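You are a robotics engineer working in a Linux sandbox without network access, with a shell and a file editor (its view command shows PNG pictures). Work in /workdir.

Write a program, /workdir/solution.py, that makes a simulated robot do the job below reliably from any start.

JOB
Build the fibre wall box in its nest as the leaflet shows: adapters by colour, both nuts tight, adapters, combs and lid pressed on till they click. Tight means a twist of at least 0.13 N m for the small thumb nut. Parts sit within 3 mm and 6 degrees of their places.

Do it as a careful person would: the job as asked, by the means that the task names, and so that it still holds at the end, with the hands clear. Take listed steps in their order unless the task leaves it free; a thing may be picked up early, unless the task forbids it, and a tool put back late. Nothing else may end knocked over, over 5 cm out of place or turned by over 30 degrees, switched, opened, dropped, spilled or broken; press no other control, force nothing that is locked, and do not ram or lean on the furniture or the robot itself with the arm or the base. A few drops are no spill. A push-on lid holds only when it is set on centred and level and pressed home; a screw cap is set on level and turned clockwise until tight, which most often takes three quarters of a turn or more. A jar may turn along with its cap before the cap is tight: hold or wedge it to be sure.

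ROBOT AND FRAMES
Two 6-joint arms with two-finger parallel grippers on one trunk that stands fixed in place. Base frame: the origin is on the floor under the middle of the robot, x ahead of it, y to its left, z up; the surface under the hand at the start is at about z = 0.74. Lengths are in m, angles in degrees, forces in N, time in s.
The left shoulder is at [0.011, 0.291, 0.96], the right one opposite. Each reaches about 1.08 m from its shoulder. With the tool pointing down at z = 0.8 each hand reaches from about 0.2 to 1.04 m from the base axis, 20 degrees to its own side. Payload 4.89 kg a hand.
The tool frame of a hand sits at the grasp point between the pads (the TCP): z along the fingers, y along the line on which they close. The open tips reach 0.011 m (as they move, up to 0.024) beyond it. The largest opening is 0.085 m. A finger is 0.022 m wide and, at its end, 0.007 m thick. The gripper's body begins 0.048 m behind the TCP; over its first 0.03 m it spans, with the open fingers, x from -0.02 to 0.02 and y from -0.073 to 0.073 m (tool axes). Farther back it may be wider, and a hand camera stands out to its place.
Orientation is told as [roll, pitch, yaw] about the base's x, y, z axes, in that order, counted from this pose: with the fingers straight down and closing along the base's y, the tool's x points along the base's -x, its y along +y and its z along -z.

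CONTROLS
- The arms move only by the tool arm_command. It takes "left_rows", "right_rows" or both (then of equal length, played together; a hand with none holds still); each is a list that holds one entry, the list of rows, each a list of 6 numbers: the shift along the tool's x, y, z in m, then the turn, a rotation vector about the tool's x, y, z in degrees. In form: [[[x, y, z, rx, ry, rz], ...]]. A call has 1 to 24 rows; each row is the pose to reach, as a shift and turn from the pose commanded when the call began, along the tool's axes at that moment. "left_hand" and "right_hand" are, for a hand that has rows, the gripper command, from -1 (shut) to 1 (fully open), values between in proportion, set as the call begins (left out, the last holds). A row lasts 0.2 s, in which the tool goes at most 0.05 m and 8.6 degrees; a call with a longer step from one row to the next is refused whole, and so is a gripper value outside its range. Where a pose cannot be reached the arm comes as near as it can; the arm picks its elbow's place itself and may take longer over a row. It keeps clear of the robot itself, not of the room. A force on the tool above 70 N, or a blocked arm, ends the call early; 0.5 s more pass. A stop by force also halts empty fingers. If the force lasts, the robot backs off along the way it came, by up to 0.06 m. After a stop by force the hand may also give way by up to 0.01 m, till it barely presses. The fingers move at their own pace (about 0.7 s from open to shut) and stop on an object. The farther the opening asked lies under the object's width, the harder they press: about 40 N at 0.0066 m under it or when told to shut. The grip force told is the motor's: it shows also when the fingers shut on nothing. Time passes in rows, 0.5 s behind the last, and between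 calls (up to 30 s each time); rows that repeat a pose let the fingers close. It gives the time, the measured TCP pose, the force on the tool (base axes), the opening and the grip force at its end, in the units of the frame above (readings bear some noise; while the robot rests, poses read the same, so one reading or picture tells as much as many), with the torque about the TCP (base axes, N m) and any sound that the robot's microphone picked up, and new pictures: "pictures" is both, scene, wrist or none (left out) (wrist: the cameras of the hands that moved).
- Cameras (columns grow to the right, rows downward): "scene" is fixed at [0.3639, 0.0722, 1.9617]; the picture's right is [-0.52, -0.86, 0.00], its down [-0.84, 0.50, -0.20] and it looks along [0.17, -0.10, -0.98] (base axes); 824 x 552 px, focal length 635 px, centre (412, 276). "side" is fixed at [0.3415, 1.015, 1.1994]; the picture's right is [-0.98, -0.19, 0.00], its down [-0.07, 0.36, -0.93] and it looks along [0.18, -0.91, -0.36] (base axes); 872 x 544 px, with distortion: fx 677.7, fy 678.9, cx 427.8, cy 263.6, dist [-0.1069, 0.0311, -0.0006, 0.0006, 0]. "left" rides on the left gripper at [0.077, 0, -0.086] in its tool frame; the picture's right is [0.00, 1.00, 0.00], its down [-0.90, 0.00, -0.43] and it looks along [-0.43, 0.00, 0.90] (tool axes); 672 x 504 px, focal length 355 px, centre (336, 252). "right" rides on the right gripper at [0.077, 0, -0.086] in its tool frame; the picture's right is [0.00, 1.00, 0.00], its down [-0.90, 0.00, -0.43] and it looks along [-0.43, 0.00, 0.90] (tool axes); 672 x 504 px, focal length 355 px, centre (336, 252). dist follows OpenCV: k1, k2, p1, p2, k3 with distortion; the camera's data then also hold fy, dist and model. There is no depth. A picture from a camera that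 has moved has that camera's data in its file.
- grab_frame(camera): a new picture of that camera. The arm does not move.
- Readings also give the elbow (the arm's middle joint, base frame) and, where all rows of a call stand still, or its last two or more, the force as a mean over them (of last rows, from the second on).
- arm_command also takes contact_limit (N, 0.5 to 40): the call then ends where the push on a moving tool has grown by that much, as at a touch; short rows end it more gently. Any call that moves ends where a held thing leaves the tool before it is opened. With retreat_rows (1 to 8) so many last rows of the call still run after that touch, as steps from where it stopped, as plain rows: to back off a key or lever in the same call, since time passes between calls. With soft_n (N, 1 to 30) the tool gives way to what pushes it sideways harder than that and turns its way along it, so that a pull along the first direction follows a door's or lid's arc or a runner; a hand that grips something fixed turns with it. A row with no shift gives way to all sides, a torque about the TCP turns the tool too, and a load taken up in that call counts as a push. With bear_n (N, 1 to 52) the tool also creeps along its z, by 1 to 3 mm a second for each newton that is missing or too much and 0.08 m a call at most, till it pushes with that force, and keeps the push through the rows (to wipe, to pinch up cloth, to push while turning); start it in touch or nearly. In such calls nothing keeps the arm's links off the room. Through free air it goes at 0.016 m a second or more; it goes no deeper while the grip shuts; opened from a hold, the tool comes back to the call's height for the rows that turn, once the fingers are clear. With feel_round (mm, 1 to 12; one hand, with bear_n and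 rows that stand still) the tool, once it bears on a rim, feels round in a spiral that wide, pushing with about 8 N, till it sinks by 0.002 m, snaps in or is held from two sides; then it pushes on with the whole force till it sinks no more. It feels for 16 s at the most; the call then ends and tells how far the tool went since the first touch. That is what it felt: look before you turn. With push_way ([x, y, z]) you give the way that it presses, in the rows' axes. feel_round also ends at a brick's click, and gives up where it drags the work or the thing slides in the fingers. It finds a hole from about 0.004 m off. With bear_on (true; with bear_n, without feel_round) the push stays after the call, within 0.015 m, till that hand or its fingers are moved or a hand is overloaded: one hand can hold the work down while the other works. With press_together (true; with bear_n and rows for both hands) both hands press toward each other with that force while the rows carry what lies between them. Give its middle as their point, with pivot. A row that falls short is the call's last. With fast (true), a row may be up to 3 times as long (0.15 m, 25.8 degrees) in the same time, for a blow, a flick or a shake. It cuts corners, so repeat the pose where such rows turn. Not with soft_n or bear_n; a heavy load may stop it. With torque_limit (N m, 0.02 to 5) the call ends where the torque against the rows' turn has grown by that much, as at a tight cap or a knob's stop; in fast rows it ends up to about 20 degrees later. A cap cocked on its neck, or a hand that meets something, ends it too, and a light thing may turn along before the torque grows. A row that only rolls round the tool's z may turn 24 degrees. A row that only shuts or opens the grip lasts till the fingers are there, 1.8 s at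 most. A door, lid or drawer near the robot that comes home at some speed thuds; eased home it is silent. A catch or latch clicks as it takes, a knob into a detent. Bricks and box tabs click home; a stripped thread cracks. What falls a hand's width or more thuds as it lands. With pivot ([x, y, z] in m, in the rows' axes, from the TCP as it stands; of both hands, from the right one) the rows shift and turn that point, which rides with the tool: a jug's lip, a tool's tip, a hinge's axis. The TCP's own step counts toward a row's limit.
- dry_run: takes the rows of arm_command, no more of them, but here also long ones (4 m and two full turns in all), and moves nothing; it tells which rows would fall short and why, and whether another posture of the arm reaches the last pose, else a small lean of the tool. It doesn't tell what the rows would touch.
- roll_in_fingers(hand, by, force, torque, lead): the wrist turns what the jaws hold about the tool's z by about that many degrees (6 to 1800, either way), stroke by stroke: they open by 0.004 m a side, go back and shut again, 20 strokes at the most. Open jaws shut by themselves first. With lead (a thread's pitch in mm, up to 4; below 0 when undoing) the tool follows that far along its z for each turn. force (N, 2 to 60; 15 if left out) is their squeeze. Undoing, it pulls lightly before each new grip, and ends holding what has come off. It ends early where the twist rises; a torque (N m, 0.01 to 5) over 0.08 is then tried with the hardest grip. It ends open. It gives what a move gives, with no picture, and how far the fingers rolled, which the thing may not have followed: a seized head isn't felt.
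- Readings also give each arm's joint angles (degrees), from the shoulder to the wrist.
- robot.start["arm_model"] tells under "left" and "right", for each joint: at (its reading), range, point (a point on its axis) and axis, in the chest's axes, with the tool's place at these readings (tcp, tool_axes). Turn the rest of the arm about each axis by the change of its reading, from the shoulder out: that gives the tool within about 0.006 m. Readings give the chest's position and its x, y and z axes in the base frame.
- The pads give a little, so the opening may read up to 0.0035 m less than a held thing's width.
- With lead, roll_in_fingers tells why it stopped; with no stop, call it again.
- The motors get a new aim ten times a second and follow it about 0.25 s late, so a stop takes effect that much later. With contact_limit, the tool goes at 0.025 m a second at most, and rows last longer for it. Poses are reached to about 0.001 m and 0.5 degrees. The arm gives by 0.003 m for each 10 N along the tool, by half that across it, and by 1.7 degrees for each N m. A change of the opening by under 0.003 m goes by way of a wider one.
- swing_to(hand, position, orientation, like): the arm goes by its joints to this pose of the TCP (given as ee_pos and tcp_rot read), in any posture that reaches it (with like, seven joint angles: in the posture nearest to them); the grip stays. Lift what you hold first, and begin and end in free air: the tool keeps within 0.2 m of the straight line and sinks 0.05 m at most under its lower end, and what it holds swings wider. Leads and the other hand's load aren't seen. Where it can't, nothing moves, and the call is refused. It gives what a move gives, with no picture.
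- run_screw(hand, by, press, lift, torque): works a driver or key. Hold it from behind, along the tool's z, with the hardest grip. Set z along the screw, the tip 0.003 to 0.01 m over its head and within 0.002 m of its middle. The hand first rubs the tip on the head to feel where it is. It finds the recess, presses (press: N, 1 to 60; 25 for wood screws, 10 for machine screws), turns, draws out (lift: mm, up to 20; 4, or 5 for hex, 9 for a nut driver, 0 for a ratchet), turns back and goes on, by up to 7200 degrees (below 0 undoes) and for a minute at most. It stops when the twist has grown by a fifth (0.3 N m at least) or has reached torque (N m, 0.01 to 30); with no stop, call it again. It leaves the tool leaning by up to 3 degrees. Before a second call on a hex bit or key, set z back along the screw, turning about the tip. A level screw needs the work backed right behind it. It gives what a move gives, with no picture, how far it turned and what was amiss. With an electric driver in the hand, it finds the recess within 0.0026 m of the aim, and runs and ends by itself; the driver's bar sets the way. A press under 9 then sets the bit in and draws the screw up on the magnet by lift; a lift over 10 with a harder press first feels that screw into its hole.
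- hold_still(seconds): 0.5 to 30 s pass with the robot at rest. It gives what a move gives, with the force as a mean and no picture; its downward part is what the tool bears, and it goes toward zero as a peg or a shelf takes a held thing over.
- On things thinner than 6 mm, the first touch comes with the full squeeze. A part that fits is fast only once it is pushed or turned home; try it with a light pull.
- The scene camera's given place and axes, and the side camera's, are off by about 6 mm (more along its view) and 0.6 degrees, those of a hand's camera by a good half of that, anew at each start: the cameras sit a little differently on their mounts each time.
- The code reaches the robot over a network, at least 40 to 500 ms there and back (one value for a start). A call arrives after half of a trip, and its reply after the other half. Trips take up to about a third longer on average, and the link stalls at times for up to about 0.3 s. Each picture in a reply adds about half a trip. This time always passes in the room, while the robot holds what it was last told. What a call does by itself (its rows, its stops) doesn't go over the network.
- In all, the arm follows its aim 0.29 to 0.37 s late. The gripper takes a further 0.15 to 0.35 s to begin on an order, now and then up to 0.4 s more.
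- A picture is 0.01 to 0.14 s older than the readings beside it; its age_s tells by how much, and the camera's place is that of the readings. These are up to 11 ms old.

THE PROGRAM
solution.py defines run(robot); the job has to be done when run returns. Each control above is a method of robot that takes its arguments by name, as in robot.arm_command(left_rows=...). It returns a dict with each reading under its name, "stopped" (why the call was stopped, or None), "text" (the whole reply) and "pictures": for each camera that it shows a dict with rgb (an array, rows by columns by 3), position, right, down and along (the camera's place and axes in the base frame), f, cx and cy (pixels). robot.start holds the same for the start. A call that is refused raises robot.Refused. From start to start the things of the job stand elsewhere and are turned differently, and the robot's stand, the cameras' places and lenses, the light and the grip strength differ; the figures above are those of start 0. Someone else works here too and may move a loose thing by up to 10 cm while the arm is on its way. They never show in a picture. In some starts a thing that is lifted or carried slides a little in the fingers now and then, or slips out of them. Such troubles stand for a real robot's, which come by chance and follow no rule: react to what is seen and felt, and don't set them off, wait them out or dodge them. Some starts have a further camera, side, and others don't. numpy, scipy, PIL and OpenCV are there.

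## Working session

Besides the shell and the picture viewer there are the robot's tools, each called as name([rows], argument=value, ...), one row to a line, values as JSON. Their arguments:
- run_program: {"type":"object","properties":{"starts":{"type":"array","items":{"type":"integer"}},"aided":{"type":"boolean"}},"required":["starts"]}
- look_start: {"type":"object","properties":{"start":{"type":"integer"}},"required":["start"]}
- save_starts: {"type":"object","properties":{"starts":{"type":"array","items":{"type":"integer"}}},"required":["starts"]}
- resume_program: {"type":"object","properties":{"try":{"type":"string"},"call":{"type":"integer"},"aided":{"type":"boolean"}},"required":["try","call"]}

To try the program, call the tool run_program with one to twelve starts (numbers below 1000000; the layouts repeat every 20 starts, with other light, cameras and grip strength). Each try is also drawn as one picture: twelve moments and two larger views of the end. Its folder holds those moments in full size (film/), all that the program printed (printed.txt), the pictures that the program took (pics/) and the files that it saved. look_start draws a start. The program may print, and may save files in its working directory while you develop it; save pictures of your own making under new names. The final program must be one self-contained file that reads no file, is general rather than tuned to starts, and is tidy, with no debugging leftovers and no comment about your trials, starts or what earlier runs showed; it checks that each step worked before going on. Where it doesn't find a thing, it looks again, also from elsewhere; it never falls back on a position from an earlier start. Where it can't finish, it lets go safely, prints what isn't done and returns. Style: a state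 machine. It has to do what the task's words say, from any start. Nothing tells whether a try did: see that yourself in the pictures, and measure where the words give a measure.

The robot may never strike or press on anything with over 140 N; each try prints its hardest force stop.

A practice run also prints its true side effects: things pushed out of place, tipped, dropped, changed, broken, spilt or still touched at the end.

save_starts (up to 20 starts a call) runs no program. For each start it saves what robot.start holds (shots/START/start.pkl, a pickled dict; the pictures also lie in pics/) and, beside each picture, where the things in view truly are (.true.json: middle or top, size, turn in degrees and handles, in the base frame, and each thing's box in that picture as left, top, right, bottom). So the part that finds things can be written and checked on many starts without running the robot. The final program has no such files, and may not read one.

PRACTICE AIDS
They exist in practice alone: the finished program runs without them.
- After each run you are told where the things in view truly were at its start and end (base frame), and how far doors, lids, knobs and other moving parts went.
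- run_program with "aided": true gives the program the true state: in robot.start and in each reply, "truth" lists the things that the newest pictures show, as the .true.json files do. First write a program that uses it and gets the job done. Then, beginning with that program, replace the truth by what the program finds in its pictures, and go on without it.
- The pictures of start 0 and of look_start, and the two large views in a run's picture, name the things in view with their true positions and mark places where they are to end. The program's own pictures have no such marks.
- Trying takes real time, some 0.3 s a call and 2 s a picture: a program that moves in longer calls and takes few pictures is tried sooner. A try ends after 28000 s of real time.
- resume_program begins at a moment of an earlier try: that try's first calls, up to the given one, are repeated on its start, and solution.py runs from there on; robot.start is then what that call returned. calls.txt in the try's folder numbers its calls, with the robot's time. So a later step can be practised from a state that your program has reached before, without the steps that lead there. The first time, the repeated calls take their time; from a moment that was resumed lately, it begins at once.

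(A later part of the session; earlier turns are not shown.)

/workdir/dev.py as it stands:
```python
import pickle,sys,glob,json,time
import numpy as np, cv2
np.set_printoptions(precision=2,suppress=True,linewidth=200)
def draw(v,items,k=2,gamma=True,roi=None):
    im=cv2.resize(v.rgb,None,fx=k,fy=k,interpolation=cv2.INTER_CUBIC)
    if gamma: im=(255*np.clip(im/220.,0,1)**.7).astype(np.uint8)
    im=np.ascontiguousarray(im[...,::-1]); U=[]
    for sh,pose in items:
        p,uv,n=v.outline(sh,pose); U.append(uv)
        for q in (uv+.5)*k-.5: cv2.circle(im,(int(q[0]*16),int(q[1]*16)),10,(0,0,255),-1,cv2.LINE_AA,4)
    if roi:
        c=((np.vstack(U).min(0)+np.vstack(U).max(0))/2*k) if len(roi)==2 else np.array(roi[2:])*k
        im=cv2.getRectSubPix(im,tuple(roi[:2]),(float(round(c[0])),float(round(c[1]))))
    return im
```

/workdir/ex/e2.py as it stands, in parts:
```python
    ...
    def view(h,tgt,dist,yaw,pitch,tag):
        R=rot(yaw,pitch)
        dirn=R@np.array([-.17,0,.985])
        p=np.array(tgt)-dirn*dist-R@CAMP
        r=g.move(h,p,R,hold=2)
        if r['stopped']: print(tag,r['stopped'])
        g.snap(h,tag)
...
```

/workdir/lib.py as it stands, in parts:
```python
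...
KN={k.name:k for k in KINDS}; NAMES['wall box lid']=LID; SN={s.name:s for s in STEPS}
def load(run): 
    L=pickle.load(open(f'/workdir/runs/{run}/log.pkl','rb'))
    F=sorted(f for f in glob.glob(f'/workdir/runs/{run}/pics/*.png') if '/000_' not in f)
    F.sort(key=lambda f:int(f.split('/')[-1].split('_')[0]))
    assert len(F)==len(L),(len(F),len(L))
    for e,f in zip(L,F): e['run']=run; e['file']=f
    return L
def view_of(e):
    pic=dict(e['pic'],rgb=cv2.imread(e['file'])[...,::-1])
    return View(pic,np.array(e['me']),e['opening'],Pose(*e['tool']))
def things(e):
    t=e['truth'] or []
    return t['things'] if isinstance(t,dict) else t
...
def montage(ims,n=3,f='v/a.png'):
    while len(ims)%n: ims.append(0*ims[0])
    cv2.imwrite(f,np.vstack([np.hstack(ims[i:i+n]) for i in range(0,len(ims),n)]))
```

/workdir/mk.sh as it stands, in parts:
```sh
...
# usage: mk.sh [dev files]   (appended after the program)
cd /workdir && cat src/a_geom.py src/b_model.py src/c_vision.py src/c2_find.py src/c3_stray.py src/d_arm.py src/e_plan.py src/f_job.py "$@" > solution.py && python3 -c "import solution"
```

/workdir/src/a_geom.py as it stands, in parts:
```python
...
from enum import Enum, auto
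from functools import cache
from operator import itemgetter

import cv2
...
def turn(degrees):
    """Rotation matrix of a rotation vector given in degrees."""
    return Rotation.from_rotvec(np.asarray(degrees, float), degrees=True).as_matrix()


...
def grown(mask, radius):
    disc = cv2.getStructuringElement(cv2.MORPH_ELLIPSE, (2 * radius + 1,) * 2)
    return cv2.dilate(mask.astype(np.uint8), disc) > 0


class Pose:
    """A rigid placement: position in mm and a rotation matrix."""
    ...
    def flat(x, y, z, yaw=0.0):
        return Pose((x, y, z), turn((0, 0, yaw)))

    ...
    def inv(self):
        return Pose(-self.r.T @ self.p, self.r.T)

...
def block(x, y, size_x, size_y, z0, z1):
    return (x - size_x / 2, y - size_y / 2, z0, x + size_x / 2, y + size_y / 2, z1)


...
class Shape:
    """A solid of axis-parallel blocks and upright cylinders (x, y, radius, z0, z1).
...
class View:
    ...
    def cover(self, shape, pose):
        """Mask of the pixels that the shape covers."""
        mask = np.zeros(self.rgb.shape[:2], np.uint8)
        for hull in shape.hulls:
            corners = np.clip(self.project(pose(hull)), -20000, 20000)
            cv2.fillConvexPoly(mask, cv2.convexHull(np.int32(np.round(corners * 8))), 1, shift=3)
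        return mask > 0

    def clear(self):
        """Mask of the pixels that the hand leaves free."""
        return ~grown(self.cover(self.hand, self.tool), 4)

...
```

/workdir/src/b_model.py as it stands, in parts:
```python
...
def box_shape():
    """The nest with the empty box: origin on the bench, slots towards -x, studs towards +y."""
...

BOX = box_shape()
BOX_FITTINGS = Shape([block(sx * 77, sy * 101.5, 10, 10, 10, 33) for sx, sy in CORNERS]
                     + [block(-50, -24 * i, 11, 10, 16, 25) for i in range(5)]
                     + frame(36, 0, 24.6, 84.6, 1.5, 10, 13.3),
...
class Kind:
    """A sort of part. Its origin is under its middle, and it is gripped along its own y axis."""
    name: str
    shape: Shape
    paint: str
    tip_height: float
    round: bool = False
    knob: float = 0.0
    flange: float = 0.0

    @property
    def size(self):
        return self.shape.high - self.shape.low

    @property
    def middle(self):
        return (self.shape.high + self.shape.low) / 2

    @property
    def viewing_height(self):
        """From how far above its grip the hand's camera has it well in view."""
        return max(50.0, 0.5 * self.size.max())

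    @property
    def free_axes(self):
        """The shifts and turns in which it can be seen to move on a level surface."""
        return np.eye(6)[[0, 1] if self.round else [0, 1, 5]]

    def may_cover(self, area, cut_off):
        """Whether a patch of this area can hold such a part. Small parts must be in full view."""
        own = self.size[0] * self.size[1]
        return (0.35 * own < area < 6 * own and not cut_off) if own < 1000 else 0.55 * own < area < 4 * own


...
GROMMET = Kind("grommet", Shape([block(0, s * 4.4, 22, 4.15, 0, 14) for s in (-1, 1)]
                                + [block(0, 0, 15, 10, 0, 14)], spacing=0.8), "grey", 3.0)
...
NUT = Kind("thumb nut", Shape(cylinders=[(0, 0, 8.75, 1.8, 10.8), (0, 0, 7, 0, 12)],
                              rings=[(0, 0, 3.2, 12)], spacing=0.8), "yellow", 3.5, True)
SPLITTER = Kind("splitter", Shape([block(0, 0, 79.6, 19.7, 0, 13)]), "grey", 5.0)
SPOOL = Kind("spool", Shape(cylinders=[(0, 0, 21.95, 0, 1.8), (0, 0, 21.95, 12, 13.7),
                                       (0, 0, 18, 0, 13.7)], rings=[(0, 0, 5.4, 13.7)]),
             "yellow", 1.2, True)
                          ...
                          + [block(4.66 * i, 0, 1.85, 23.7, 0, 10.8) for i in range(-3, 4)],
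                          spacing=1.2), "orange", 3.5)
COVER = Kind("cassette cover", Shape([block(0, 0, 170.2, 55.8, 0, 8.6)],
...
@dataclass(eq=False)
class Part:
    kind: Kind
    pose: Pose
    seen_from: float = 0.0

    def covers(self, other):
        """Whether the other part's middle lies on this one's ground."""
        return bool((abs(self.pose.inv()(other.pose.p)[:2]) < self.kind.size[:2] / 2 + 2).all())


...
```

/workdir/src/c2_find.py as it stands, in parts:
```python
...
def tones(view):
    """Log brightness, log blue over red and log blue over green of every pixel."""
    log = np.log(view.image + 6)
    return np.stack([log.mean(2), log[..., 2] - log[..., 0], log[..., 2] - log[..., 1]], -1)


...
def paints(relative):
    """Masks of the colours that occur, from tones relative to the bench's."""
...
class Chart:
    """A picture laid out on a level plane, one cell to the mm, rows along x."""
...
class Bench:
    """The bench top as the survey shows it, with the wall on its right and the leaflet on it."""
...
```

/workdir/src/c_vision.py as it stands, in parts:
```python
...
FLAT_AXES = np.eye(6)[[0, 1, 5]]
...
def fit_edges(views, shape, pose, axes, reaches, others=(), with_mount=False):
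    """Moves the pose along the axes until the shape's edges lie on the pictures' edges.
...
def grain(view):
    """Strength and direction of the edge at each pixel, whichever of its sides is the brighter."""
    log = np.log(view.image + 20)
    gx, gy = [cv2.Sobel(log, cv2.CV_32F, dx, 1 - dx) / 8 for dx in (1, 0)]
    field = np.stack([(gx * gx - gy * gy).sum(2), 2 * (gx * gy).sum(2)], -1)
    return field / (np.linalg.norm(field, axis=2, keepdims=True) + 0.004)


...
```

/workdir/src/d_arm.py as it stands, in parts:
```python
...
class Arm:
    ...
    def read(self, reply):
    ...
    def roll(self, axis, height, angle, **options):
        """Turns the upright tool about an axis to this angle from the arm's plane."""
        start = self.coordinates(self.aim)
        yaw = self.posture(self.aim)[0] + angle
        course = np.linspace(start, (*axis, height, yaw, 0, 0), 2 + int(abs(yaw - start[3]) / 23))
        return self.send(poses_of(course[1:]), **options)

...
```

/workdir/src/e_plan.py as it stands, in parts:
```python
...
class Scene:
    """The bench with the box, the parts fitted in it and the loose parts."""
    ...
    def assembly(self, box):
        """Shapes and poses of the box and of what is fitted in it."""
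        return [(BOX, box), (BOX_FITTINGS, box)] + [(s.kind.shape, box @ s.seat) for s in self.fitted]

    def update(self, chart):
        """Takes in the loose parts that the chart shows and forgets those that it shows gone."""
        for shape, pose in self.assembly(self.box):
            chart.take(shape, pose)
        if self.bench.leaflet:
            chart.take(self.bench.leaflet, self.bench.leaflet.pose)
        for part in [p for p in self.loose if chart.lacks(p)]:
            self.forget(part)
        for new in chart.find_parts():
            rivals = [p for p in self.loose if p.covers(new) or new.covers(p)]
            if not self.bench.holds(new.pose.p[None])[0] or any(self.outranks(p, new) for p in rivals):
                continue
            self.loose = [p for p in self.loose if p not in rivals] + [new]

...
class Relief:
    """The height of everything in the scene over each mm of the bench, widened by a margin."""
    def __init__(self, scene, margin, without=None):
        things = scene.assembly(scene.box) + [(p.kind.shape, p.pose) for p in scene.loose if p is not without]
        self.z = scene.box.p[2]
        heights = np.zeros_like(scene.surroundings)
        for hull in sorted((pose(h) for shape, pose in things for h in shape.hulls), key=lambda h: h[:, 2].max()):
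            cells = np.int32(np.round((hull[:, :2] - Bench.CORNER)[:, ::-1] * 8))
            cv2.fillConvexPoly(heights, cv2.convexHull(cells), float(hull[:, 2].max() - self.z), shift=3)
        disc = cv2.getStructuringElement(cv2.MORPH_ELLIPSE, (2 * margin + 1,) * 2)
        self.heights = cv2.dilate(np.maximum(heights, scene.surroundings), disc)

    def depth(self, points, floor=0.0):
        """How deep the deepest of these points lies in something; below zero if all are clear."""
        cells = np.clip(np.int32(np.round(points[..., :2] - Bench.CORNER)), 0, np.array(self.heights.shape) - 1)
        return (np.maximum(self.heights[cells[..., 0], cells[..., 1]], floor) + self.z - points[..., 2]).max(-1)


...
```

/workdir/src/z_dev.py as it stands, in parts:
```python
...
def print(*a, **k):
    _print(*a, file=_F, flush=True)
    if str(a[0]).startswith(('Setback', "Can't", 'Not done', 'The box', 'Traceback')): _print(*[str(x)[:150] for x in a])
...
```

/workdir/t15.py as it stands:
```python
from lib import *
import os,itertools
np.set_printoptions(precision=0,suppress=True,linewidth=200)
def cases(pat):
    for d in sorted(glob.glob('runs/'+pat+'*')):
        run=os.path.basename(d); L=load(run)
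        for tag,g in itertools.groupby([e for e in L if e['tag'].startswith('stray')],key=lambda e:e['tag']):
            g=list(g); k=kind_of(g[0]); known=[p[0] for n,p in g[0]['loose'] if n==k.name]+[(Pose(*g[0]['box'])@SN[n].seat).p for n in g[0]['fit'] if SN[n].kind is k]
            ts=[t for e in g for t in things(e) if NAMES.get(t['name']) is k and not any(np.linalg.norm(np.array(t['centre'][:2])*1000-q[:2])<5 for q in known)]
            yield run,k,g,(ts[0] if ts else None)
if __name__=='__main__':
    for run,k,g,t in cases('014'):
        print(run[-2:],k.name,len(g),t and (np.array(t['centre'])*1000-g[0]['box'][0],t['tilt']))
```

View /workdir/v/a.png

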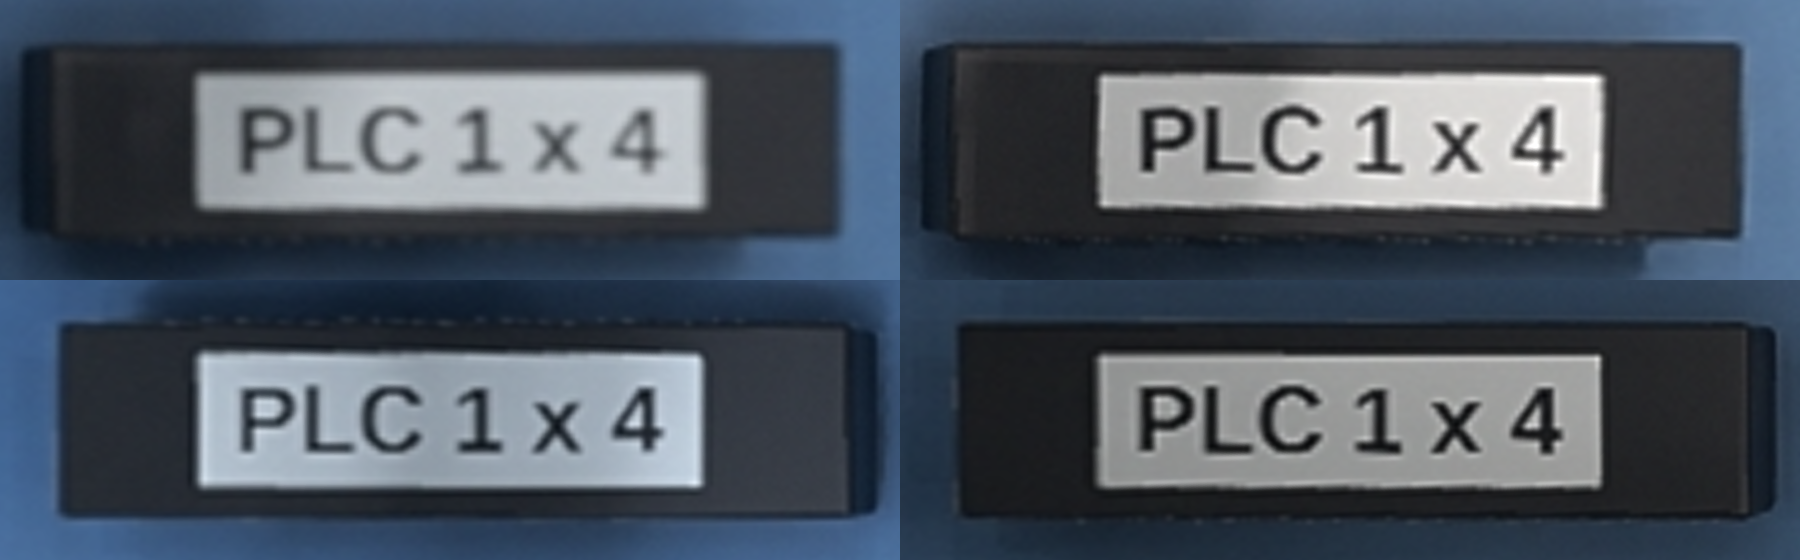

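```bash
cd /workdir && ls v | head -50; ls runs/00[1-3]*/ | head -30; python3 - <<'E'
import json
d=json.load(open('shots/0/pics/000_scene.true.json'))
t=d['things'] if isinstance(d,dict) else d
print([k for k in d] if isinstance(d,dict) else '')
for x in t: print(x)
E
```

```text
a.png
b.png
l27.png
l29.png
l38.png
m0.png
m1.png
m2.png
m3.png
sol_012.py
sol_013.py
runs/002_start0/:
calls.txt
film
film.png
log.pkl
pics
printed.txt
solution.py

runs/003_start0/:
calls.txt
film
film.png
log.pkl
pics
printed.txt
solution.py
['time_s', 'things']
{'name': 'cable grommet', 'centre': [0.388, -0.058, 0.747], 'size': [0.022, 0.013, 0.014], 'yaw': 78.0, 'tilt': 0, 'foot_top_z': [0.74, 0.754], 'box': [453, 355, 467, 365]}
{'name': 'cable grommet', 'centre': [0.535, -0.247, 0.747], 'size': [0.022, 0.013, 0.014], 'yaw': -106.0, 'tilt': 0, 'foot_top_z': [0.74, 0.754], 'box': [494, 240, 508, 251]}
{'name': 'fibre spool', 'centre': [0.472, -0.027, 0.747], 'size': [0.044, 0.044, 0.014], 'yaw': 103.0, 'tilt': 0, 'foot_top_z': [0.74, 0.754], 'box': [411, 319, 434, 343]}
{'name': 'fibre spool', 'centre': [0.534, -0.411, 0.747], 'size': [0.044, 0.044, 0.014], 'yaw': 31.0, 'tilt': 0, 'foot_top_z': [0.74, 0.754], 'box': [559, 193, 582, 216]}
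{'name': 'splitter module', 'centre': [0.725, -0.373, 0.746], 'size': [0.08, 0.02, 0.013], 'yaw': 86.0, 'tilt': 0, 'foot_top_z': [0.74, 0.753], 'box': [483, 124, 522, 151]}
{'name': 'cable clamp bar', 'centre': [0.451, 0.081, 0.744], 'size': [0.074, 0.016, 0.008], 'yaw': 140.0, 'tilt': 0, 'foot_top_z': [0.74, 0.748], 'box': [373, 350, 387, 390]}
{'name': 'white splice cassette', 'centre': [0.878, -0.335, 0.744], 'size': [0.17, 0.056, 0.009], 'yaw': -95.0, 'tilt': 0, 'foot_top_z': [0.74, 0.749], 'box': [404, 60, 489, 117]}
{'name': 'cassette cover', 'centre': [0.796, -0.051, 0.744], 'size': [0.17, 0.056, 0.009], 'yaw': -104.0, 'tilt': 0, 'foot_top_z': [0.74, 0.749], 'box': [304, 162, 393, 213]}
{'name': 'blue adapter', 'centre': [0.68, -0.187, 0.745], 'size': [0.022, 0.027, 0.009], 'yaw': -114.0, 'tilt': 0, 'foot_top_z': [0.74, 0.749], 'box': [431, 193, 442, 209]}
{'name': 'blue adapter', 'centre': [0.538, -0.173, 0.745], 'size': [0.022, 0.027, 0.009], 'yaw': 112.0, 'tilt': 0, 'foot_top_z': [0.74, 0.749], 'box': [461, 257, 476, 271]}
{'name': 'green adapter', 'centre': [0.531, -0.324, 0.745], 'size': [0.022, 0.027, 0.009], 'yaw': 179.0, 'tilt': 0, 'foot_top_z': [0.74, 0.749], 'box': [527, 221, 543, 234]}
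{'name': 'green adapter', 'centre': [0.618, -0.121, 0.745], 'size': [0.022, 0.027, 0.009], 'yaw': -59.0, 'tilt': 0, 'foot_top_z': [0.74, 0.749], 'box': [417, 237, 432, 249]}
{'name': 'small thumb nut', 'centre': [0.644, 0.393, 0.746], 'size': [0.018, 0.018, 0.012], 'yaw': -126.0, 'tilt': 0, 'foot_top_z': [0.74, 0.752]}
{'name': 'small thumb nut', 'centre': [0.418, 0.411, 0.746], 'size': [0.018, 0.018, 0.012], 'yaw': 50.0, 'tilt': 0, 'foot_top_z': [0.74, 0.752], 'box': [231, 475, 239, 485]}
{'name': 'splice comb', 'centre': [0.443, -0.185, 0.745], 'size': [0.024, 0.03, 0.011], 'yaw': -41.0, 'tilt': 0, 'foot_top_z': [0.74, 0.751], 'box': [491, 293, 509, 309]}
{'name': 'splice comb', 'centre': [0.602, -0.362, 0.745], 'size': [0.024, 0.03, 0.011], 'yaw': -165.0, 'tilt': 0, 'foot_top_z': [0.74, 0.751], 'box': [521, 180, 541, 199]}
```

```bash
cd /workdir && python3 - <<'E'
from lib import *
import pickle
L=pickle.load(open('runs/002_start0/log.pkl','rb'))
print([(i,e.get('tag')) for i,e in enumerate(L)])
L=pickle.load(open('runs/003_start0/log.pkl','rb'))
print([(i,e.get('tag')) for i,e in enumerate(L)])
E
ls runs; ls runs/001*/pics 2>/dev/null | head -30
```

```text
[(0, 'leaf'), (1, 'leaf'), (2, 'leaf'), (3, 'leaf'), (4, 'leaf'), (5, 'leaf'), (6, 'box'), (7, 'box'), (8, 'box'), (9, 'box'), (10, 'box'), (11, 'box'), (12, 'boxc'), (13, 'boxc'), (14, 'boxc'), (15, 'boxc')]
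[(0, 'grip'), (1, 'grip'), (2, 'grip'), (3, 'grip'), (4, 'grip'), (5, 'grip'), (6, 'grip'), (7, 'grip'), (8, 'nut'), (9, 'nut'), (10, 'nut'), (11, 'lid'), (12, 'lid'), (13, 'lid'), (14, 'lid'), (15, 'box'), (16, 'box'), (17, 'box'), (18, 'box'), (19, 'box'), (20, 'box'), (21, 'box'), (22, 'box'), (23, 'box'), (24, 'bar'), (25, 'bar'), (26, 'bar'), (27, 'grom'), (28, 'grom'), (29, 'grom'), (30, 'grom'), (31, 'grom'), (32, 'comb'), (33, 'comb'), (34, 'comb'), (35, 'cas'), (36, 'cas'), (37, 'cas'), (38, 'cas'), (39, 'split'), (40, 'split'), (41, 'cover'), (42, 'cover'), (43, 'cover'), (44, 'cover'), (45, 'box'), (46, 'box'), (47, 'box'), (48, 'box')]
002_start0
003_start0
004_start13
004_start2
004_start5
004_start8
006_start0
007_start0
008_start21
008_start23
008_start24
008_start26
008_start27
008_start29
008_start32
008_start34
008_start38
009_start0
009_start21
009_start23
009_start24
010_start21
011_start0
011_start21
012_start21
012_start22
012_start25
012_start26
012_start27
012_start28
012_start29
012_start30
012_start31
012_start32
012_start33
012_start34
013_start35
013_start36
013_start37
013_start39
013_start40
013_start41
013_start42
013_start43
013_start44
013_start46
013_start48
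013_start58
014_start45
014_start47
014_start49
014_start50
014_start51
014_start52
014_start53
014_start54
014_start55
014_start56
```

```bash
cd /workdir && python3 - <<'E'
from lib import *
import pickle
L=pickle.load(open('runs/002_start0/log.pkl','rb'))
print(L[0].keys())
ims=[cv2.cvtColor(e['pic']['rgb'],cv2.COLOR_RGB2BGR) for e in L[:6]]
ims=[(255*np.clip(i/200.,0,1)**.8).astype(np.uint8) for i in ims]
montage(ims,3)
E
```

```text
dict_keys(['tag', 'h', 'pic', 'last', 'truth'])
```

View /workdir/v/a.png

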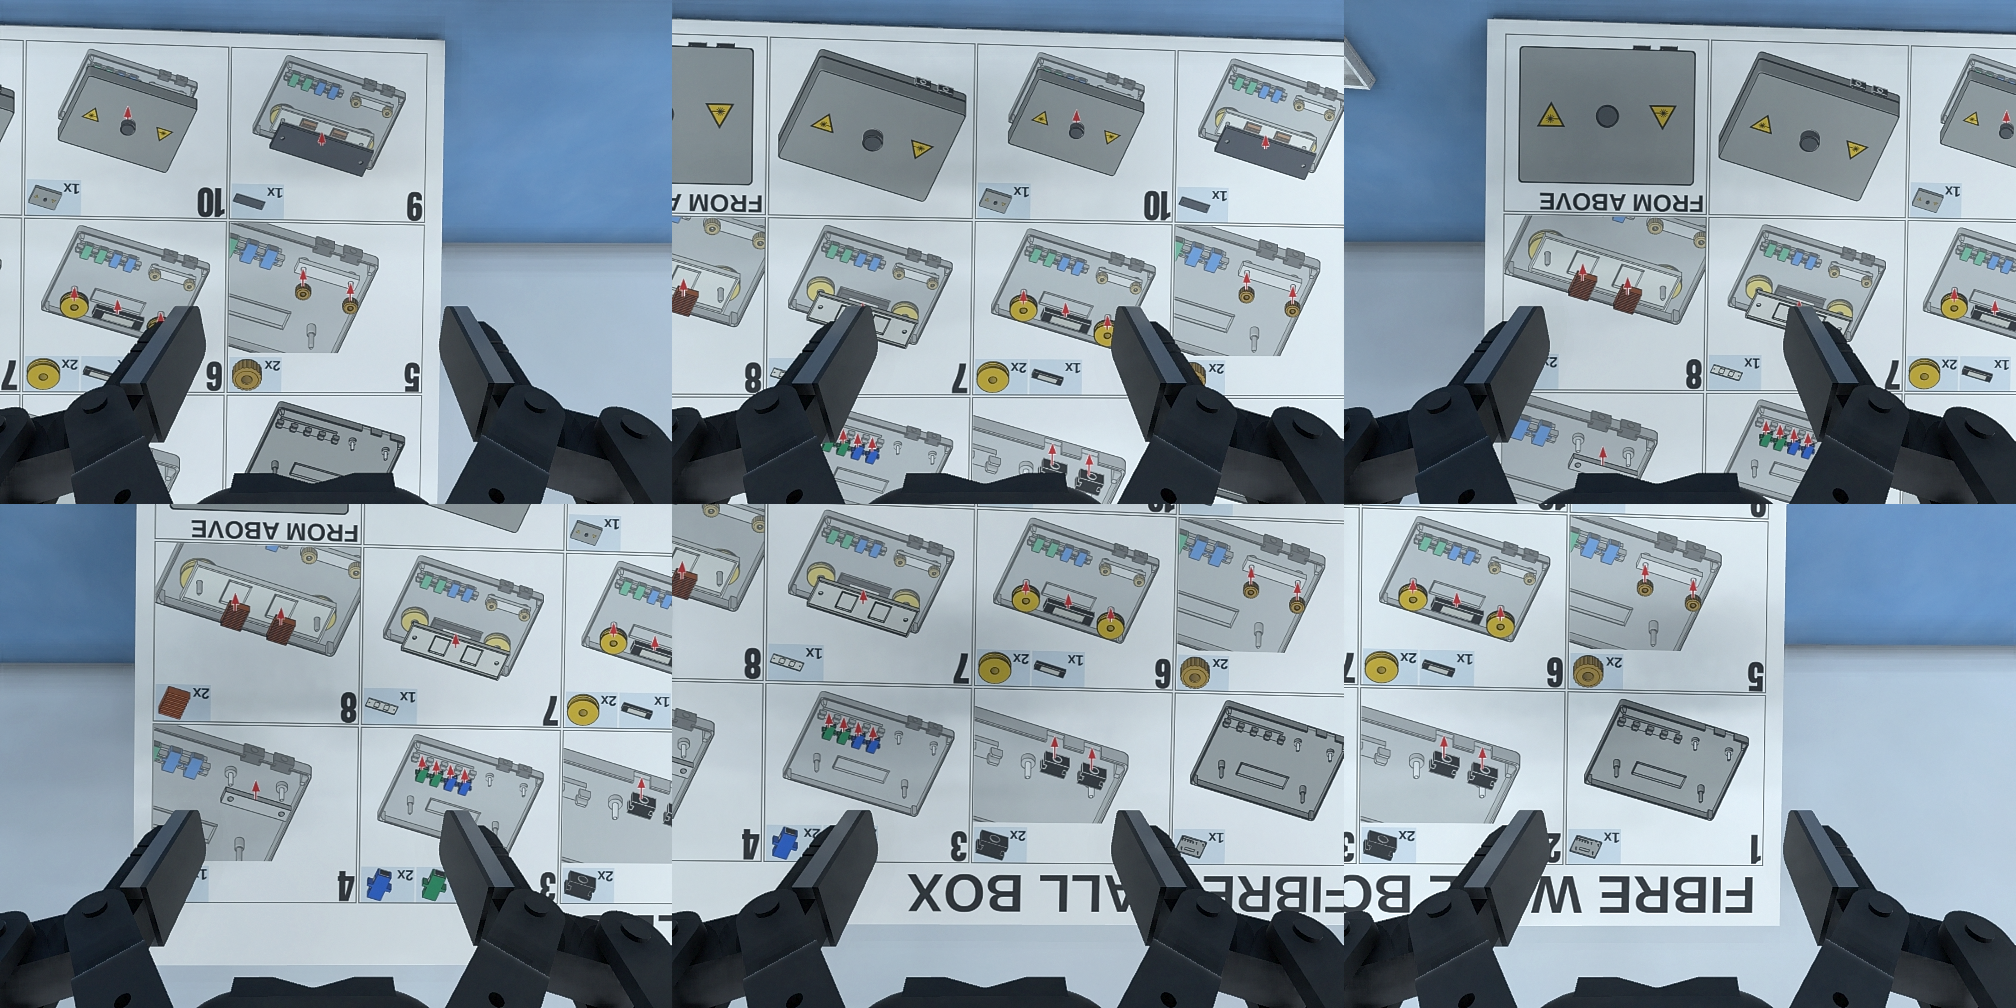

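```bash
cd /workdir && cp -r src v/src_014 && cat > src/c3_stray.py <<'E'


# ---------------------------------------------------------------- finding a part that fell

SECTORS = 8


@cache
def aspects(kind):
    """Directions all round a part, with points and tangents of the edges seen from each."""
    z = np.linspace(-0.99, 0.99, 120)
    around, radius = 2.4 * np.arange(len(z)), np.sqrt(1 - z * z)
    directions = np.stack([radius * np.cos(around), radius * np.sin(around), z], 1)
    points, tangents = [], []
    for direction in directions:
        p, t = kind.shape.edges(kind.middle + 250 * direction)
        pick = np.linspace(0, len(p) - 1, 40).astype(int)
        points.append(p[pick] - kind.middle)
        tangents.append(t[pick])
    return np.float32(directions), np.float32(points), np.float32(tangents)


def sector_of(along):
    """In which sector of a half turn each of these directions in a picture lies."""
    return np.int32(np.round(np.arctan2(along[..., 1], along[..., 0]) / np.pi * SECTORS)) % SECTORS


class Traces:
    """The edges and the paint in a picture that the known things do not account for."""

    def __init__(self, view, tone, kind, known, leaflet):
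        self.view, self.kind, self.clear = view, kind, view.clear()
        if leaflet:
            self.clear &= ~view.cover(leaflet, leaflet.pose)
        self.clear[0, 0] = False
        self.explained = np.zeros((SECTORS, *self.clear.shape), np.uint8)
        alike = np.zeros_like(self.clear)
        for shape, pose in known:
            if kind.paint == "grey" or shape in (kind.shape, NUT.shape, SPOOL.shape, NEST_CORNERS):
                alike |= view.cover(shape, pose)
            _, uv, normals = view.outline(shape, pose)
            along = normals[:, ::-1] * (1, -1)
            for start, end, sector in zip(np.int32(uv - 5 * along), np.int32(uv + 5 * along), sector_of(along)):
                for beside in (-1, 0, 1):
                    cv2.line(self.explained[(sector + beside) % SECTORS], start, end, 1, 6)
        field = grain(view)
        strength = np.linalg.norm(field, axis=2)
        self.edges = [np.float32(np.clip(-2 * field @ (np.cos(a), np.sin(a)) - strength, 0, 1) * self.clear)
                      for a in 2 * np.pi * np.arange(SECTORS) / SECTORS]
        relative = tones(view) - tone
        painted = paints(relative)[kind.paint] & ((relative[..., 0] < -0.3) | (kind is not GROMMET))
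        self.paint = np.where(painted, np.where(grown(alike, 3), 0.1, 1.0), -1.0) * self.clear
        self.merits = None

    def spread(self, width):
        """Lets each edge count over this many pixels."""
        window = (width, width)
        self.merits = np.float32([
            np.maximum(cv2.blur(cv2.dilate(edges * (1 - explained), np.ones(window)), window) - 0.25,
                       np.where(explained * edges > 0.2, 0, -1)) * self.clear
            for edges, explained in zip(self.edges, self.explained)])

    def pixels(self, points):
        """Rows and columns of points in the camera's frame; the blank first pixel if out of sight."""
        uv = np.int32(points[..., :2] / np.maximum(points[..., 2:], 1) * np.float32(self.view.focal)
                      + np.float32(self.view.centre + 0.5))
        inside = ((uv >= 0) & (uv < self.clear.shape[::-1])).all(-1)
        return uv[..., 1] * inside, uv[..., 0] * inside

    def score(self, middles, rotations):
        """How well the part fits the picture in each of these poses."""
        directions, points, tangents = aspects(self.kind)
        camera = self.view.camera
        axes, offsets = np.float32(camera.r.T @ rotations), np.float32(camera.inv()(middles))[:, None]
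        aspect = (-offsets @ axes @ directions.T)[:, 0].argmax(1)
        outline, ahead = [vectors[aspect] @ axes.transpose(0, 2, 1) for vectors in (points, tangents)]
        inside, outline = 0.6 * outline[:, ::3] + offsets, outline + offsets
        along = ahead[..., :2] * outline[..., 2:] - outline[..., :2] * ahead[..., 2:]
        return (self.merits[(sector_of(along), *self.pixels(outline))].mean(1)
                + 0.3 * self.paint[self.pixels(inside)].mean(1))


class Hunt:
    """Searches several pictures for a part that may lie anywhere and anyhow near a trail."""

    def __init__(self, views, tone, kind, scene):
        self.views, self.kind, self.known = views, kind, scene.things()
        self.relief = Relief(scene, 0)
        corners = (NEST_CORNERS, scene.box)
        self.traces = [Traces(view, tone, kind, self.known + [corners], scene.bench.leaflet) for view in views]
        self.random = np.random.default_rng(0)

    def score(self, middles, rotations):
        return np.mean([traces.score(middles, rotations) for traces in self.traces], 0)

    def toss(self, start, end, count):
        """Random poses that rest on something near the trail: middles and rotations."""
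        kind, random = self.kind, self.random
        middles = start + random.random((count, 1)) * (end - start) + random.normal(0, 40, (count, 3))
        tilts = random.normal(0, (1, 1, 0), (count, 3)) * random.choice([0, 6, 14], (count, 1))
        flips = np.eye(3)[random.choice(2, count)] * random.choice(kind.tipping_angles, (count, 1))
        rotations = turn(random.random((count, 1)) * (0, 0, 360)) @ turn(tilts) @ turn(flips)
        body = np.array(list(product(np.linspace(-0.5, 0.5, 7), (-0.5, 0, 0.5), (-0.5, 0.5)))) * kind.size
        middles[:, 2] += self.relief.depth(body @ rotations.transpose(0, 2, 1) + middles[:, None])
        best = np.argsort(-self.score(middles, rotations))[:count // 500]
        return middles[best], rotations[best]

    def climb(self, middles, rotations, stride, keep):
        """Improves each pose by random steps and keeps the best ones."""
        count, tries = len(middles), 24
        swing = np.degrees(np.array([4, 3, 2]) / np.linalg.norm(self.kind.size))
        for _ in range(6):
            steps = self.random.normal(0, stride, (count * tries, 6)) * (self.random.random((count * tries, 6)) < 0.6)
            steps[::tries] = 0
            middles = np.repeat(middles, tries, 0) + steps[:, :3]
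            rotations = np.repeat(rotations, tries, 0) @ turn(steps[:, 3:] * swing)
            scores = self.score(middles, rotations).reshape(count, tries)
            best = scores.argmax(1) + tries * np.arange(count)
            middles, rotations = middles[best], rotations[best]
        best = np.argsort(-scores.max(1))[:keep]
        return middles[best], rotations[best]

    def fit(self, pose, axes):
        """Fits a pose to the pictures' edges. Returns its support, its merit and the pose."""
        pose, support = fit_edges(self.views, self.kind.shape, pose, axes, (4, 3, 2, 1.5), self.known)
        return support, float(self.score(pose(self.kind.middle)[None], pose.r[None])[0]), pose

    def run(self, start, end):
        """The part as it lies, or None."""
        kind, poses = self.kind, None
        coarsest = 9 if kind.size[0] < 100 else 15
        for width, keep in ((coarsest, 200), (coarsest // 3 * 2 - 1, 100), (5, 40), (3, 8)):
            for traces in self.traces:
                traces.spread(width)
            poses = poses or map(np.concatenate, zip(*[self.toss(start, end, 10000) for _ in range(20)]))
            poses = self.climb(*poses, width / 4, keep)
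        starts = [Pose(middle - rotation @ kind.middle, rotation) for middle, rotation in zip(*poses)]
        support, merit, pose = max((self.fit(pose, np.eye(6)) for pose in starts), key=lambda f: f[0] + f[1])
        self.report = (support, merit)
        if support < 0.6 or merit < 0.25:
            return None
        pose = kind.simplest(pose)
        x, y, _ = pose(kind.middle)
        if pose.r[2, 2] > 0.9:
            level = self.fit(Pose.flat(x, y, self.relief.z, pose.yaw), kind.free_axes)
            self.report += level[:2]
            if level[0] > 0.9 * support:
                return Part(kind, level[2], np.inf)
        return Part(kind, pose, astray=True)
E
python3 - <<'E'
s=open('src/a_geom.py').read()
s=s.replace("from functools import cache\n","from functools import cache\nfrom itertools import product\n")
open('src/a_geom.py','w').write(s)

s=open('src/b_model.py').read()
s=s.replace('''    """A sort of part. Its origin is under its middle, and it is gripped along its own y axis."""''','''    """A sort of part. Its origin is under its middle, and it is gripped along its own y axis.

    A sided part has a top that differs from its bottom.
    """''')
s=s.replace('''    flange: float = 0.0

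''','''    flange: float = 0.0
    sided: bool = False

''')
s=s.replace('''    def may_cover(''','''    @property
    def tipping_angles(self):
        """By how much it may have tipped over after a fall, the likelier angles more than once."""
        return [0] if self.size[0] > 100 else [0, 0, 0, 90, -90] + [180] * self.sided

    def simplest(self, pose):
        """Of the poses that look the same, the one with its top up and, if round, its y axis level."""
        r = pose.r if self.sided or pose.r[2, 2] > 0 else pose.r @ turn((180, 0, 0))
        if self.round:
            r = r @ turn((0, 0, np.degrees(np.arctan2(r[2, 1], r[2, 0]))))
        return Pose(pose(self.middle) - r @ self.middle, r)

    def may_cover(''')
s=s.replace('''SPLITTER = Kind("splitter", Shape([block(0, 0, 79.6, 19.7, 0, 13)]), "grey", 5.0)''','''LABEL = [(25.2 * sx, 6.65 * sy, 13) for sx, sy in ((1, 1), (1, -1), (-1, -1), (-1, 1))]
SPLITTER = Kind("splitter", Shape([block(0, 0, 79.6, 19.7, 0, 13)], lines=zip(LABEL, np.roll(LABEL, 1, 0))),
                "grey", 5.0, sided=True)''')
s=s.replace('''spacing=1.2), "orange", 3.5)''','''spacing=1.2), "orange", 3.5, sided=True)''')
s=s.replace('''class Part:
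    kind: Kind
    pose: Pose
    seen_from: float = 0.0
''','''class Part:
    """A loose part. One that is astray does not lie level on the bench."""
    kind: Kind
    pose: Pose
    seen_from: float = 0.0
    astray: bool = False
''')
s=s.replace('''BOX = box_shape()
''','''BOX = box_shape()
NEST_CORNERS = Shape(BOX.blocks[-8:])
''')
open('src/b_model.py','w').write(s)

s=open('src/e_plan.py').read()
s=s.replace('''    def update(self, chart):''','''    def things(self, box=None, without=None):
        """Shapes and poses of all that is known to stand on the bench."""
        return self.assembly(box or self.box) + [(p.kind.shape, p.pose) for p in self.loose if p is not without]

    def update(self, chart):''')
s=s.replace('''        things = scene.assembly(scene.box) + [(p.kind.shape, p.pose) for p in scene.loose if p is not without]
''','''        things = scene.things(without=without)
''')
open('src/e_plan.py','w').write(s)
E
cat > t16.py <<'E'
from t15 import *
from types import SimpleNamespace as NS
import pickle
def leaflet_of(run):
    L=load(run); S=[e for e in L if e['tag'].startswith('survey')][:6]; last={e['h']:e for e in L if e['tone'] is not None}
    ch=[]
    for e in S:
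        if e['h'] in last:
            l=last[e['h']]; ch.append(Chart(view_of(dict(e,me=l['me'])),l['tone'],l['box'][0][2]))
    return Bench(ch,Pose(*L[-1]['box']))
leaflet_of=cache(leaflet_of)
def scene_of(e):
    sc=Scene(Pose(*e['box']),leaflet_of(e['run'])); sc.fitted=[SN[n] for n in e['fit']]
    sc.loose=[Part(KN[n],Pose(*p)) for n,p in e['loose']]; return sc
if __name__=='__main__':
    C=list(cases('014')); sel=[int(a) for a in sys.argv[1:]] or range(len(C)); ims=[]
    for i in sel:
        run,k,g,t=C[i]; e=g[0]; sc=scene_of(e); V=[view_of(x) for x in g]; t0=time.time()
        if os.environ.get('K'): k=KN[os.environ['K']]
        a,b=e['trail']; a=a if np.linalg.norm(a-b)<300 else b+(a-b)*300/np.linalg.norm(a-b)
        h=Hunt(V,e['tone'],k,sc); p=h.run(a,b)
        if p is None: print(i,run[-2:],k.name,'NONE',np.round(h.report,2).tolist(),flush=True); continue
        pose=p.pose; tilt=np.degrees(np.arccos(pose.r[2,2].clip(-1,1)))
        err=None if t is None else np.round(pose(k.middle)-np.array(t['centre'])*1000,1).tolist()
        print(i,run[-2:],k.name,np.round(h.report,2).tolist(),'astray' if p.astray else 'level',f'tilt {tilt:.0f}',t and t['tilt'],err,f'{time.time()-t0:.0f}s',flush=True)
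        v=max(V,key=lambda v:len(v.outline(k.shape,pose)[0]))
        try: im=draw(v,[(k.shape,pose)],k=2 if k.size[0]<100 else 1,roi=(400,400))
        except Exception: im=np.zeros((400,400,3),np.uint8)
        cv2.putText(im,f'{i} {k.name}',(5,20),0,.6,(0,255,255),2); ims.append(im)
    if ims: montage(ims[:20],5,os.environ.get('O','v/a.png'))
E
export OMP_NUM_THREADS=1; (O=v/a.png python3 t16.py $(seq 0 16) > v/o1.txt 2>&1 &  O=v/b.png python3 t16.py $(seq 17 33) > v/o2.txt 2>&1; wait); cat v/o1.txt v/o2.txt
```

```text
0 45 thumb nut [0.94, 0.98, 0.94, 0.97] level tilt 0 0 [0.1, 1.2, -0.1] 20s
1 45 comb [0.97, 0.86, 0.97, 0.86] level tilt 0 0 [-0.3, 0.7, 0.4] 22s
2 45 splitter [0.93, 0.53, 0.51, 0.36] astray tilt 1 0 [0.9, 0.4, 0.7] 16s
3 45 cassette cover [0.94, 0.79, 0.45, 0.66] astray tilt 3 3 [-0.3, 0.5, -0.5] 17s
4 47 grommet [0.83, 0.61] astray tilt 76 103 [-0.6, 0.2, -0.5] 15s
5 47 comb [0.61, 0.86] astray tilt 50 0 [0.3, 1.8, -1.7] 16s
6 47 lid [0.92, 0.53, 0.23, 0.25] astray tilt 6 None None 18s
7 47 cassette [0.97, 0.67, 0.45, 0.31] astray tilt 13 13 [-0.3, -0.7, 0.3] 20s
8 50 splitter [0.94, 0.66, 0.33, 0.17] astray tilt 19 19 [0.3, -0.4, -1.1] 17s
9 50 comb [0.98, 0.68, 0.98, 0.67] level tilt 0 0 [0.0, -0.1, -0.0] 20s
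10 50 spool [0.87, 0.9, 0.39, 0.62] astray tilt 1 0 [0.0, -0.1, -0.6] 16s
11 50 cassette cover [0.92, 0.56, 0.3, 0.08] astray tilt 20 20 [-0.2, -0.3, -0.3] 17s
12 51 blue adapter [0.92, 0.85, 0.93, 0.86] level tilt 0 0 [0.4, -0.0, -0.6] 16s
13 51 thumb nut [0.97, 0.99, 0.96, 0.97] level tilt 0 0 [-0.5, 0.4, -0.3] 16s
14 51 comb [0.87, 0.85] astray tilt 158 158 [-0.6, 0.5, -0.5] 15s
15 51 cassette cover [0.8, 0.62, 0.53, 0.29] astray tilt 12 12 [-0.2, -0.2, -0.4] 19s
16 52 comb [0.96, 0.91, 0.62, 0.81] astray tilt 13 13 [-0.3, 0.2, 0.3] 21s
17 52 lid [0.86, 0.61, 0.28, 0.26] astray tilt 9 None None 19s
18 52 cassette cover [0.86, 0.56, 0.39, 0.2] astray tilt 17 17 [-0.3, -0.9, 0.1] 18s
19 53 grommet [0.92, 0.51, 0.58, 0.15] astray tilt 0 0 [0.2, 0.0, 0.0] 21s
20 53 thumb nut [0.97, 0.98, 0.96, 0.97] level tilt 0 0 [0.3, 0.4, -0.2] 18s
21 53 green adapter [0.95, 0.86, 0.95, 0.85] level tilt 0 0 [-0.2, -0.1, -0.5] 16s
22 53 splitter [0.95, 0.93, 0.95, 0.93] level tilt 0 0 [0.0, 0.4, 0.3] 16s
23 54 clamp bar [0.97, 0.97, 0.97, 0.97] level tilt 0 0 [0.3, 0.1, 0.2] 16s
24 54 comb [0.95, 0.87, 0.66, 0.78] astray tilt 14 15 [0.6, 0.1, 0.5] 18s
25 54 spool [0.86, 0.95, 0.86, 0.91] level tilt 0 0 [0.2, 0.3, 0.1] 17s
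26 54 splitter [0.9, 0.86, 0.56, 0.7] astray tilt 8 8 [-0.1, -0.5, 0.8] 17s
27 55 comb [0.89, 0.85, 0.77, 0.86] astray tilt 1 0 [-0.2, -0.2, 1.9] 18s
28 55 lid [0.85, 0.55, 0.2, 0.25] astray tilt 11 None None 18s
29 55 cassette cover [0.93, 0.61, 0.33, 0.21] astray tilt 14 14 [0.4, 0.7, 0.2] 15s
30 56 clamp bar [0.86, 0.93, 0.73, 0.95] astray tilt 7 0 [0.2, 0.6, 0.2] 14s
31 56 comb [0.88, 0.55] astray tilt 152 151 [-0.8, -0.2, 0.8] 14s
32 56 lid [0.83, 0.47, 0.28, 0.23] astray tilt 8 None None 18s
33 56 cassette cover [0.9, 0.8, 0.9, 0.79] level tilt 0 0 [-0.6, -0.4, 0.5] 19s
```

```bash
cd /workdir && python3 - <<'E'
s=open('src/c3_stray.py').read()
i=s.index('    def toss(')
s=s[:i]+'''    def toss(self, trail, tilt):
        """The best of many random poses that rest on something near the trail: middles and rotations."""
        kind, random, count = self.kind, self.random, 10000
        start, end = trail
        middles = start + random.random((count, 1)) * (end - start) + random.normal(0, 40, (count, 3))
        flips = np.eye(3)[random.choice(2, count)] * random.choice(kind.tipping_angles, (count, 1))
        rotations = (turn(random.random((count, 1)) * (0, 0, 360))
                     @ turn(random.normal(0, (tilt, tilt, 0), (count, 3))) @ turn(flips))
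        body = np.array(list(product(np.linspace(-0.45, 0.45, 7), (-0.45, 0, 0.45), (-0.5, 0.5)))) * kind.size
        middles[:, 2] += self.relief.depth(body @ rotations.transpose(0, 2, 1) + middles[:, None])
        best = np.argsort(-self.score(middles, rotations))[:20]
        return middles[best], rotations[best]

    def climb(self, middles, rotations, axes, keep):
        """Improves each pose by random steps along the axes and keeps the best ones."""
        count, tries = len(middles), 24
        swing = np.degrees(np.array([3.5, 3.5, 2]) / np.linalg.norm(self.kind.size))
        for _ in range(6):
            size = (count * tries, len(axes))
            steps = (self.random.normal(0, 1, size) * (self.random.random(size) < 0.6)) @ axes
            steps[::tries] = 0
            middles = np.repeat(middles, tries, 0) + steps[:, :3]
            rotations = turn(steps[:, 3:] * swing) @ np.repeat(rotations, tries, 0)
            scores = self.score(middles, rotations).reshape(count, tries)
            best = scores.argmax(1) + tries * np.arange(count)
            middles, rotations = middles[best], rotations[best]
        best = np.argsort(-scores.max(1))[:keep]
        return middles[best], rotations[best]

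    def best_fit(self, trail, tilts, axes):
        """Works from coarse to fine. Returns the best pose with its support and its merit."""
        kind, poses, fits = self.kind, None, []
        for width, keep in zip((9, 5, 5, 3) if kind.size[0] < 100 else (15, 9, 5, 3), (150, 80, 40, 8)):
            for traces in self.traces:
                traces.spread(width)
            poses = poses or map(np.concatenate, zip(*[self.toss(trail, tilt) for tilt in tilts]))
            poses = self.climb(*poses, axes * width / 4, keep)
        for middle, rotation in zip(*poses):
            pose, support = fit_edges(self.views, kind.shape, Pose(middle - rotation @ kind.middle, rotation),
                                      axes, (4, 3, 2, 1.5), self.known)
            fits.append((kind.simplest(pose), support, self.score(pose(kind.middle)[None], pose.r[None])[0]))
        return max(fits, key=lambda fit: fit[1] + fit[2])

    def find(self, trail):
        """The part as it lies, or None. It is taken to lie flat unless a tilt fits clearly better."""
        flat = self.best_fit(trail, [0] * 8, FLAT_AXES)
        tilted = self.best_fit(trail, [4, 8, 12, 16] * 4, np.eye(6))
        pose, support, merit = flat if min(flat[1] / 0.8 - tilted[1], flat[2] / 0.9 - tilted[2]) > 0 else tilted
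        self.report = (*flat[1:], *tilted[1:])
        if support < 0.65 or merit < 0.3:
            return None
        return Part(self.kind, pose, np.inf, astray=pose.r[2, 2] < 0.9999 or abs(pose.p[2] - self.relief.z) > 1)
'''
open('src/c3_stray.py','w').write(s)
E
sed -i 's/h.run(a,b)/h.find((a,b))/' t16.py
export OMP_NUM_THREADS=1; (O=v/a.png python3 t16.py $(seq 0 16) > v/o1.txt 2>&1 &  O=v/b.png python3 t16.py $(seq 17 33) > v/o2.txt 2>&1; wait); cat v/o1.txt v/o2.txt
```

```text
0 45 thumb nut [0.94, 0.98, 0.94, 0.98] level tilt 0 0 [0.1, 1.2, -0.1] 22s
1 45 comb [0.97, 0.87, 0.97, 0.86] level tilt 0 0 [-0.3, 0.7, 0.4] 24s
2 45 splitter [0.92, 0.54, 0.92, 0.53] astray tilt 0 0 [0.8, 0.5, 0.5] 22s
3 45 cassette cover [0.61, 0.71, 0.94, 0.79] astray tilt 3 3 [-0.3, 0.5, -0.5] 20s
4 47 grommet [0.63, 0.52, 0.82, 0.58] astray tilt 76 103 [-0.6, 0.2, -0.5] 19s
5 47 comb [0.94, 0.82, 0.95, 0.81] level tilt 0 0 [-0.4, 0.2, 0.2] 20s
6 47 lid [0.27, 0.32, 0.92, 0.53] astray tilt 6 None None 21s
7 47 cassette [0.42, 0.39, 0.97, 0.67] astray tilt 13 13 [-0.3, -0.7, 0.3] 24s
8 50 splitter [0.35, 0.35, 0.94, 0.66] astray tilt 19 19 [0.3, -0.4, -1.1] 25s
9 50 comb [0.98, 0.67, 0.98, 0.68] level tilt 0 0 [0.0, -0.1, -0.0] 23s
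10 50 spool [0.85, 0.89, 0.87, 0.9] astray tilt 0 0 [0.1, 0.0, -1.3] 22s
11 50 cassette cover [0.23, 0.19, 0.92, 0.56] astray tilt 20 20 [-0.2, -0.3, -0.3] 24s
12 51 blue adapter [0.93, 0.86, 0.92, 0.85] level tilt 0 0 [0.4, -0.0, -0.6] 25s
13 51 thumb nut [0.97, 0.99, 0.97, 0.98] level tilt 0 0 [-0.5, 0.4, -0.3] 26s
14 51 comb [0.44, 0.63, 0.87, 0.85] astray tilt 158 158 [-0.6, 0.5, -0.5] 28s
15 51 cassette cover [0.33, 0.33, 0.8, 0.61] astray tilt 12 12 [-0.2, -0.2, -0.4] 21s
16 52 comb [0.71, 0.87, 0.96, 0.91] astray tilt 13 13 [-0.3, 0.2, 0.3] 23s
17 52 lid [0.15, 0.19, 0.86, 0.61] astray tilt 9 None None 23s
18 52 cassette cover [0.29, 0.26, 0.86, 0.56] astray tilt 17 17 [-0.3, -0.9, 0.1] 21s
19 53 grommet [0.92, 0.51, 0.92, 0.51] astray tilt 0 0 [0.1, -0.0, -0.5] 23s
20 53 thumb nut [0.96, 0.98, 0.97, 0.98] level tilt 0 0 [0.3, 0.4, -0.2] 20s
21 53 green adapter [0.95, 0.85, 0.95, 0.85] level tilt 0 0 [-0.2, -0.1, -0.5] 19s
22 53 splitter [0.95, 0.94, 0.95, 0.93] level tilt 0 0 [0.0, 0.4, 0.3] 18s
23 54 clamp bar [0.97, 0.97, 0.97, 0.97] level tilt 0 0 [0.3, 0.1, 0.2] 21s
24 54 comb [0.74, 0.82, 0.95, 0.87] astray tilt 14 15 [0.6, 0.1, 0.5] 22s
25 54 spool [0.86, 0.95, 0.86, 0.95] level tilt 0 0 [0.2, 0.3, 0.1] 25s
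26 54 splitter [0.62, 0.77, 0.9, 0.86] astray tilt 8 8 [-0.1, -0.5, 0.9] 23s
27 55 comb [0.77, 0.86, 0.89, 0.86] level tilt 0 0 [-0.1, -0.3, 1.1] 25s
28 55 lid [0.25, 0.24, 0.85, 0.56] astray tilt 11 None None 24s
29 55 cassette cover [0.27, 0.23, 0.93, 0.61] astray tilt 14 14 [0.4, 0.7, 0.2] 25s
30 56 clamp bar [0.73, 0.95, 0.86, 0.93] level tilt 0 0 [-0.2, 0.2, 0.2] 23s
31 56 comb [0.44, 0.36, 0.88, 0.55] astray tilt 152 151 [-0.8, -0.2, 0.8] 28s
32 56 lid [0.21, 0.25, 0.83, 0.47] astray tilt 8 None None 25s
33 56 cassette cover [0.9, 0.79, 0.9, 0.8] level tilt 0 0 [-0.6, -0.4, 0.5] 22s
```

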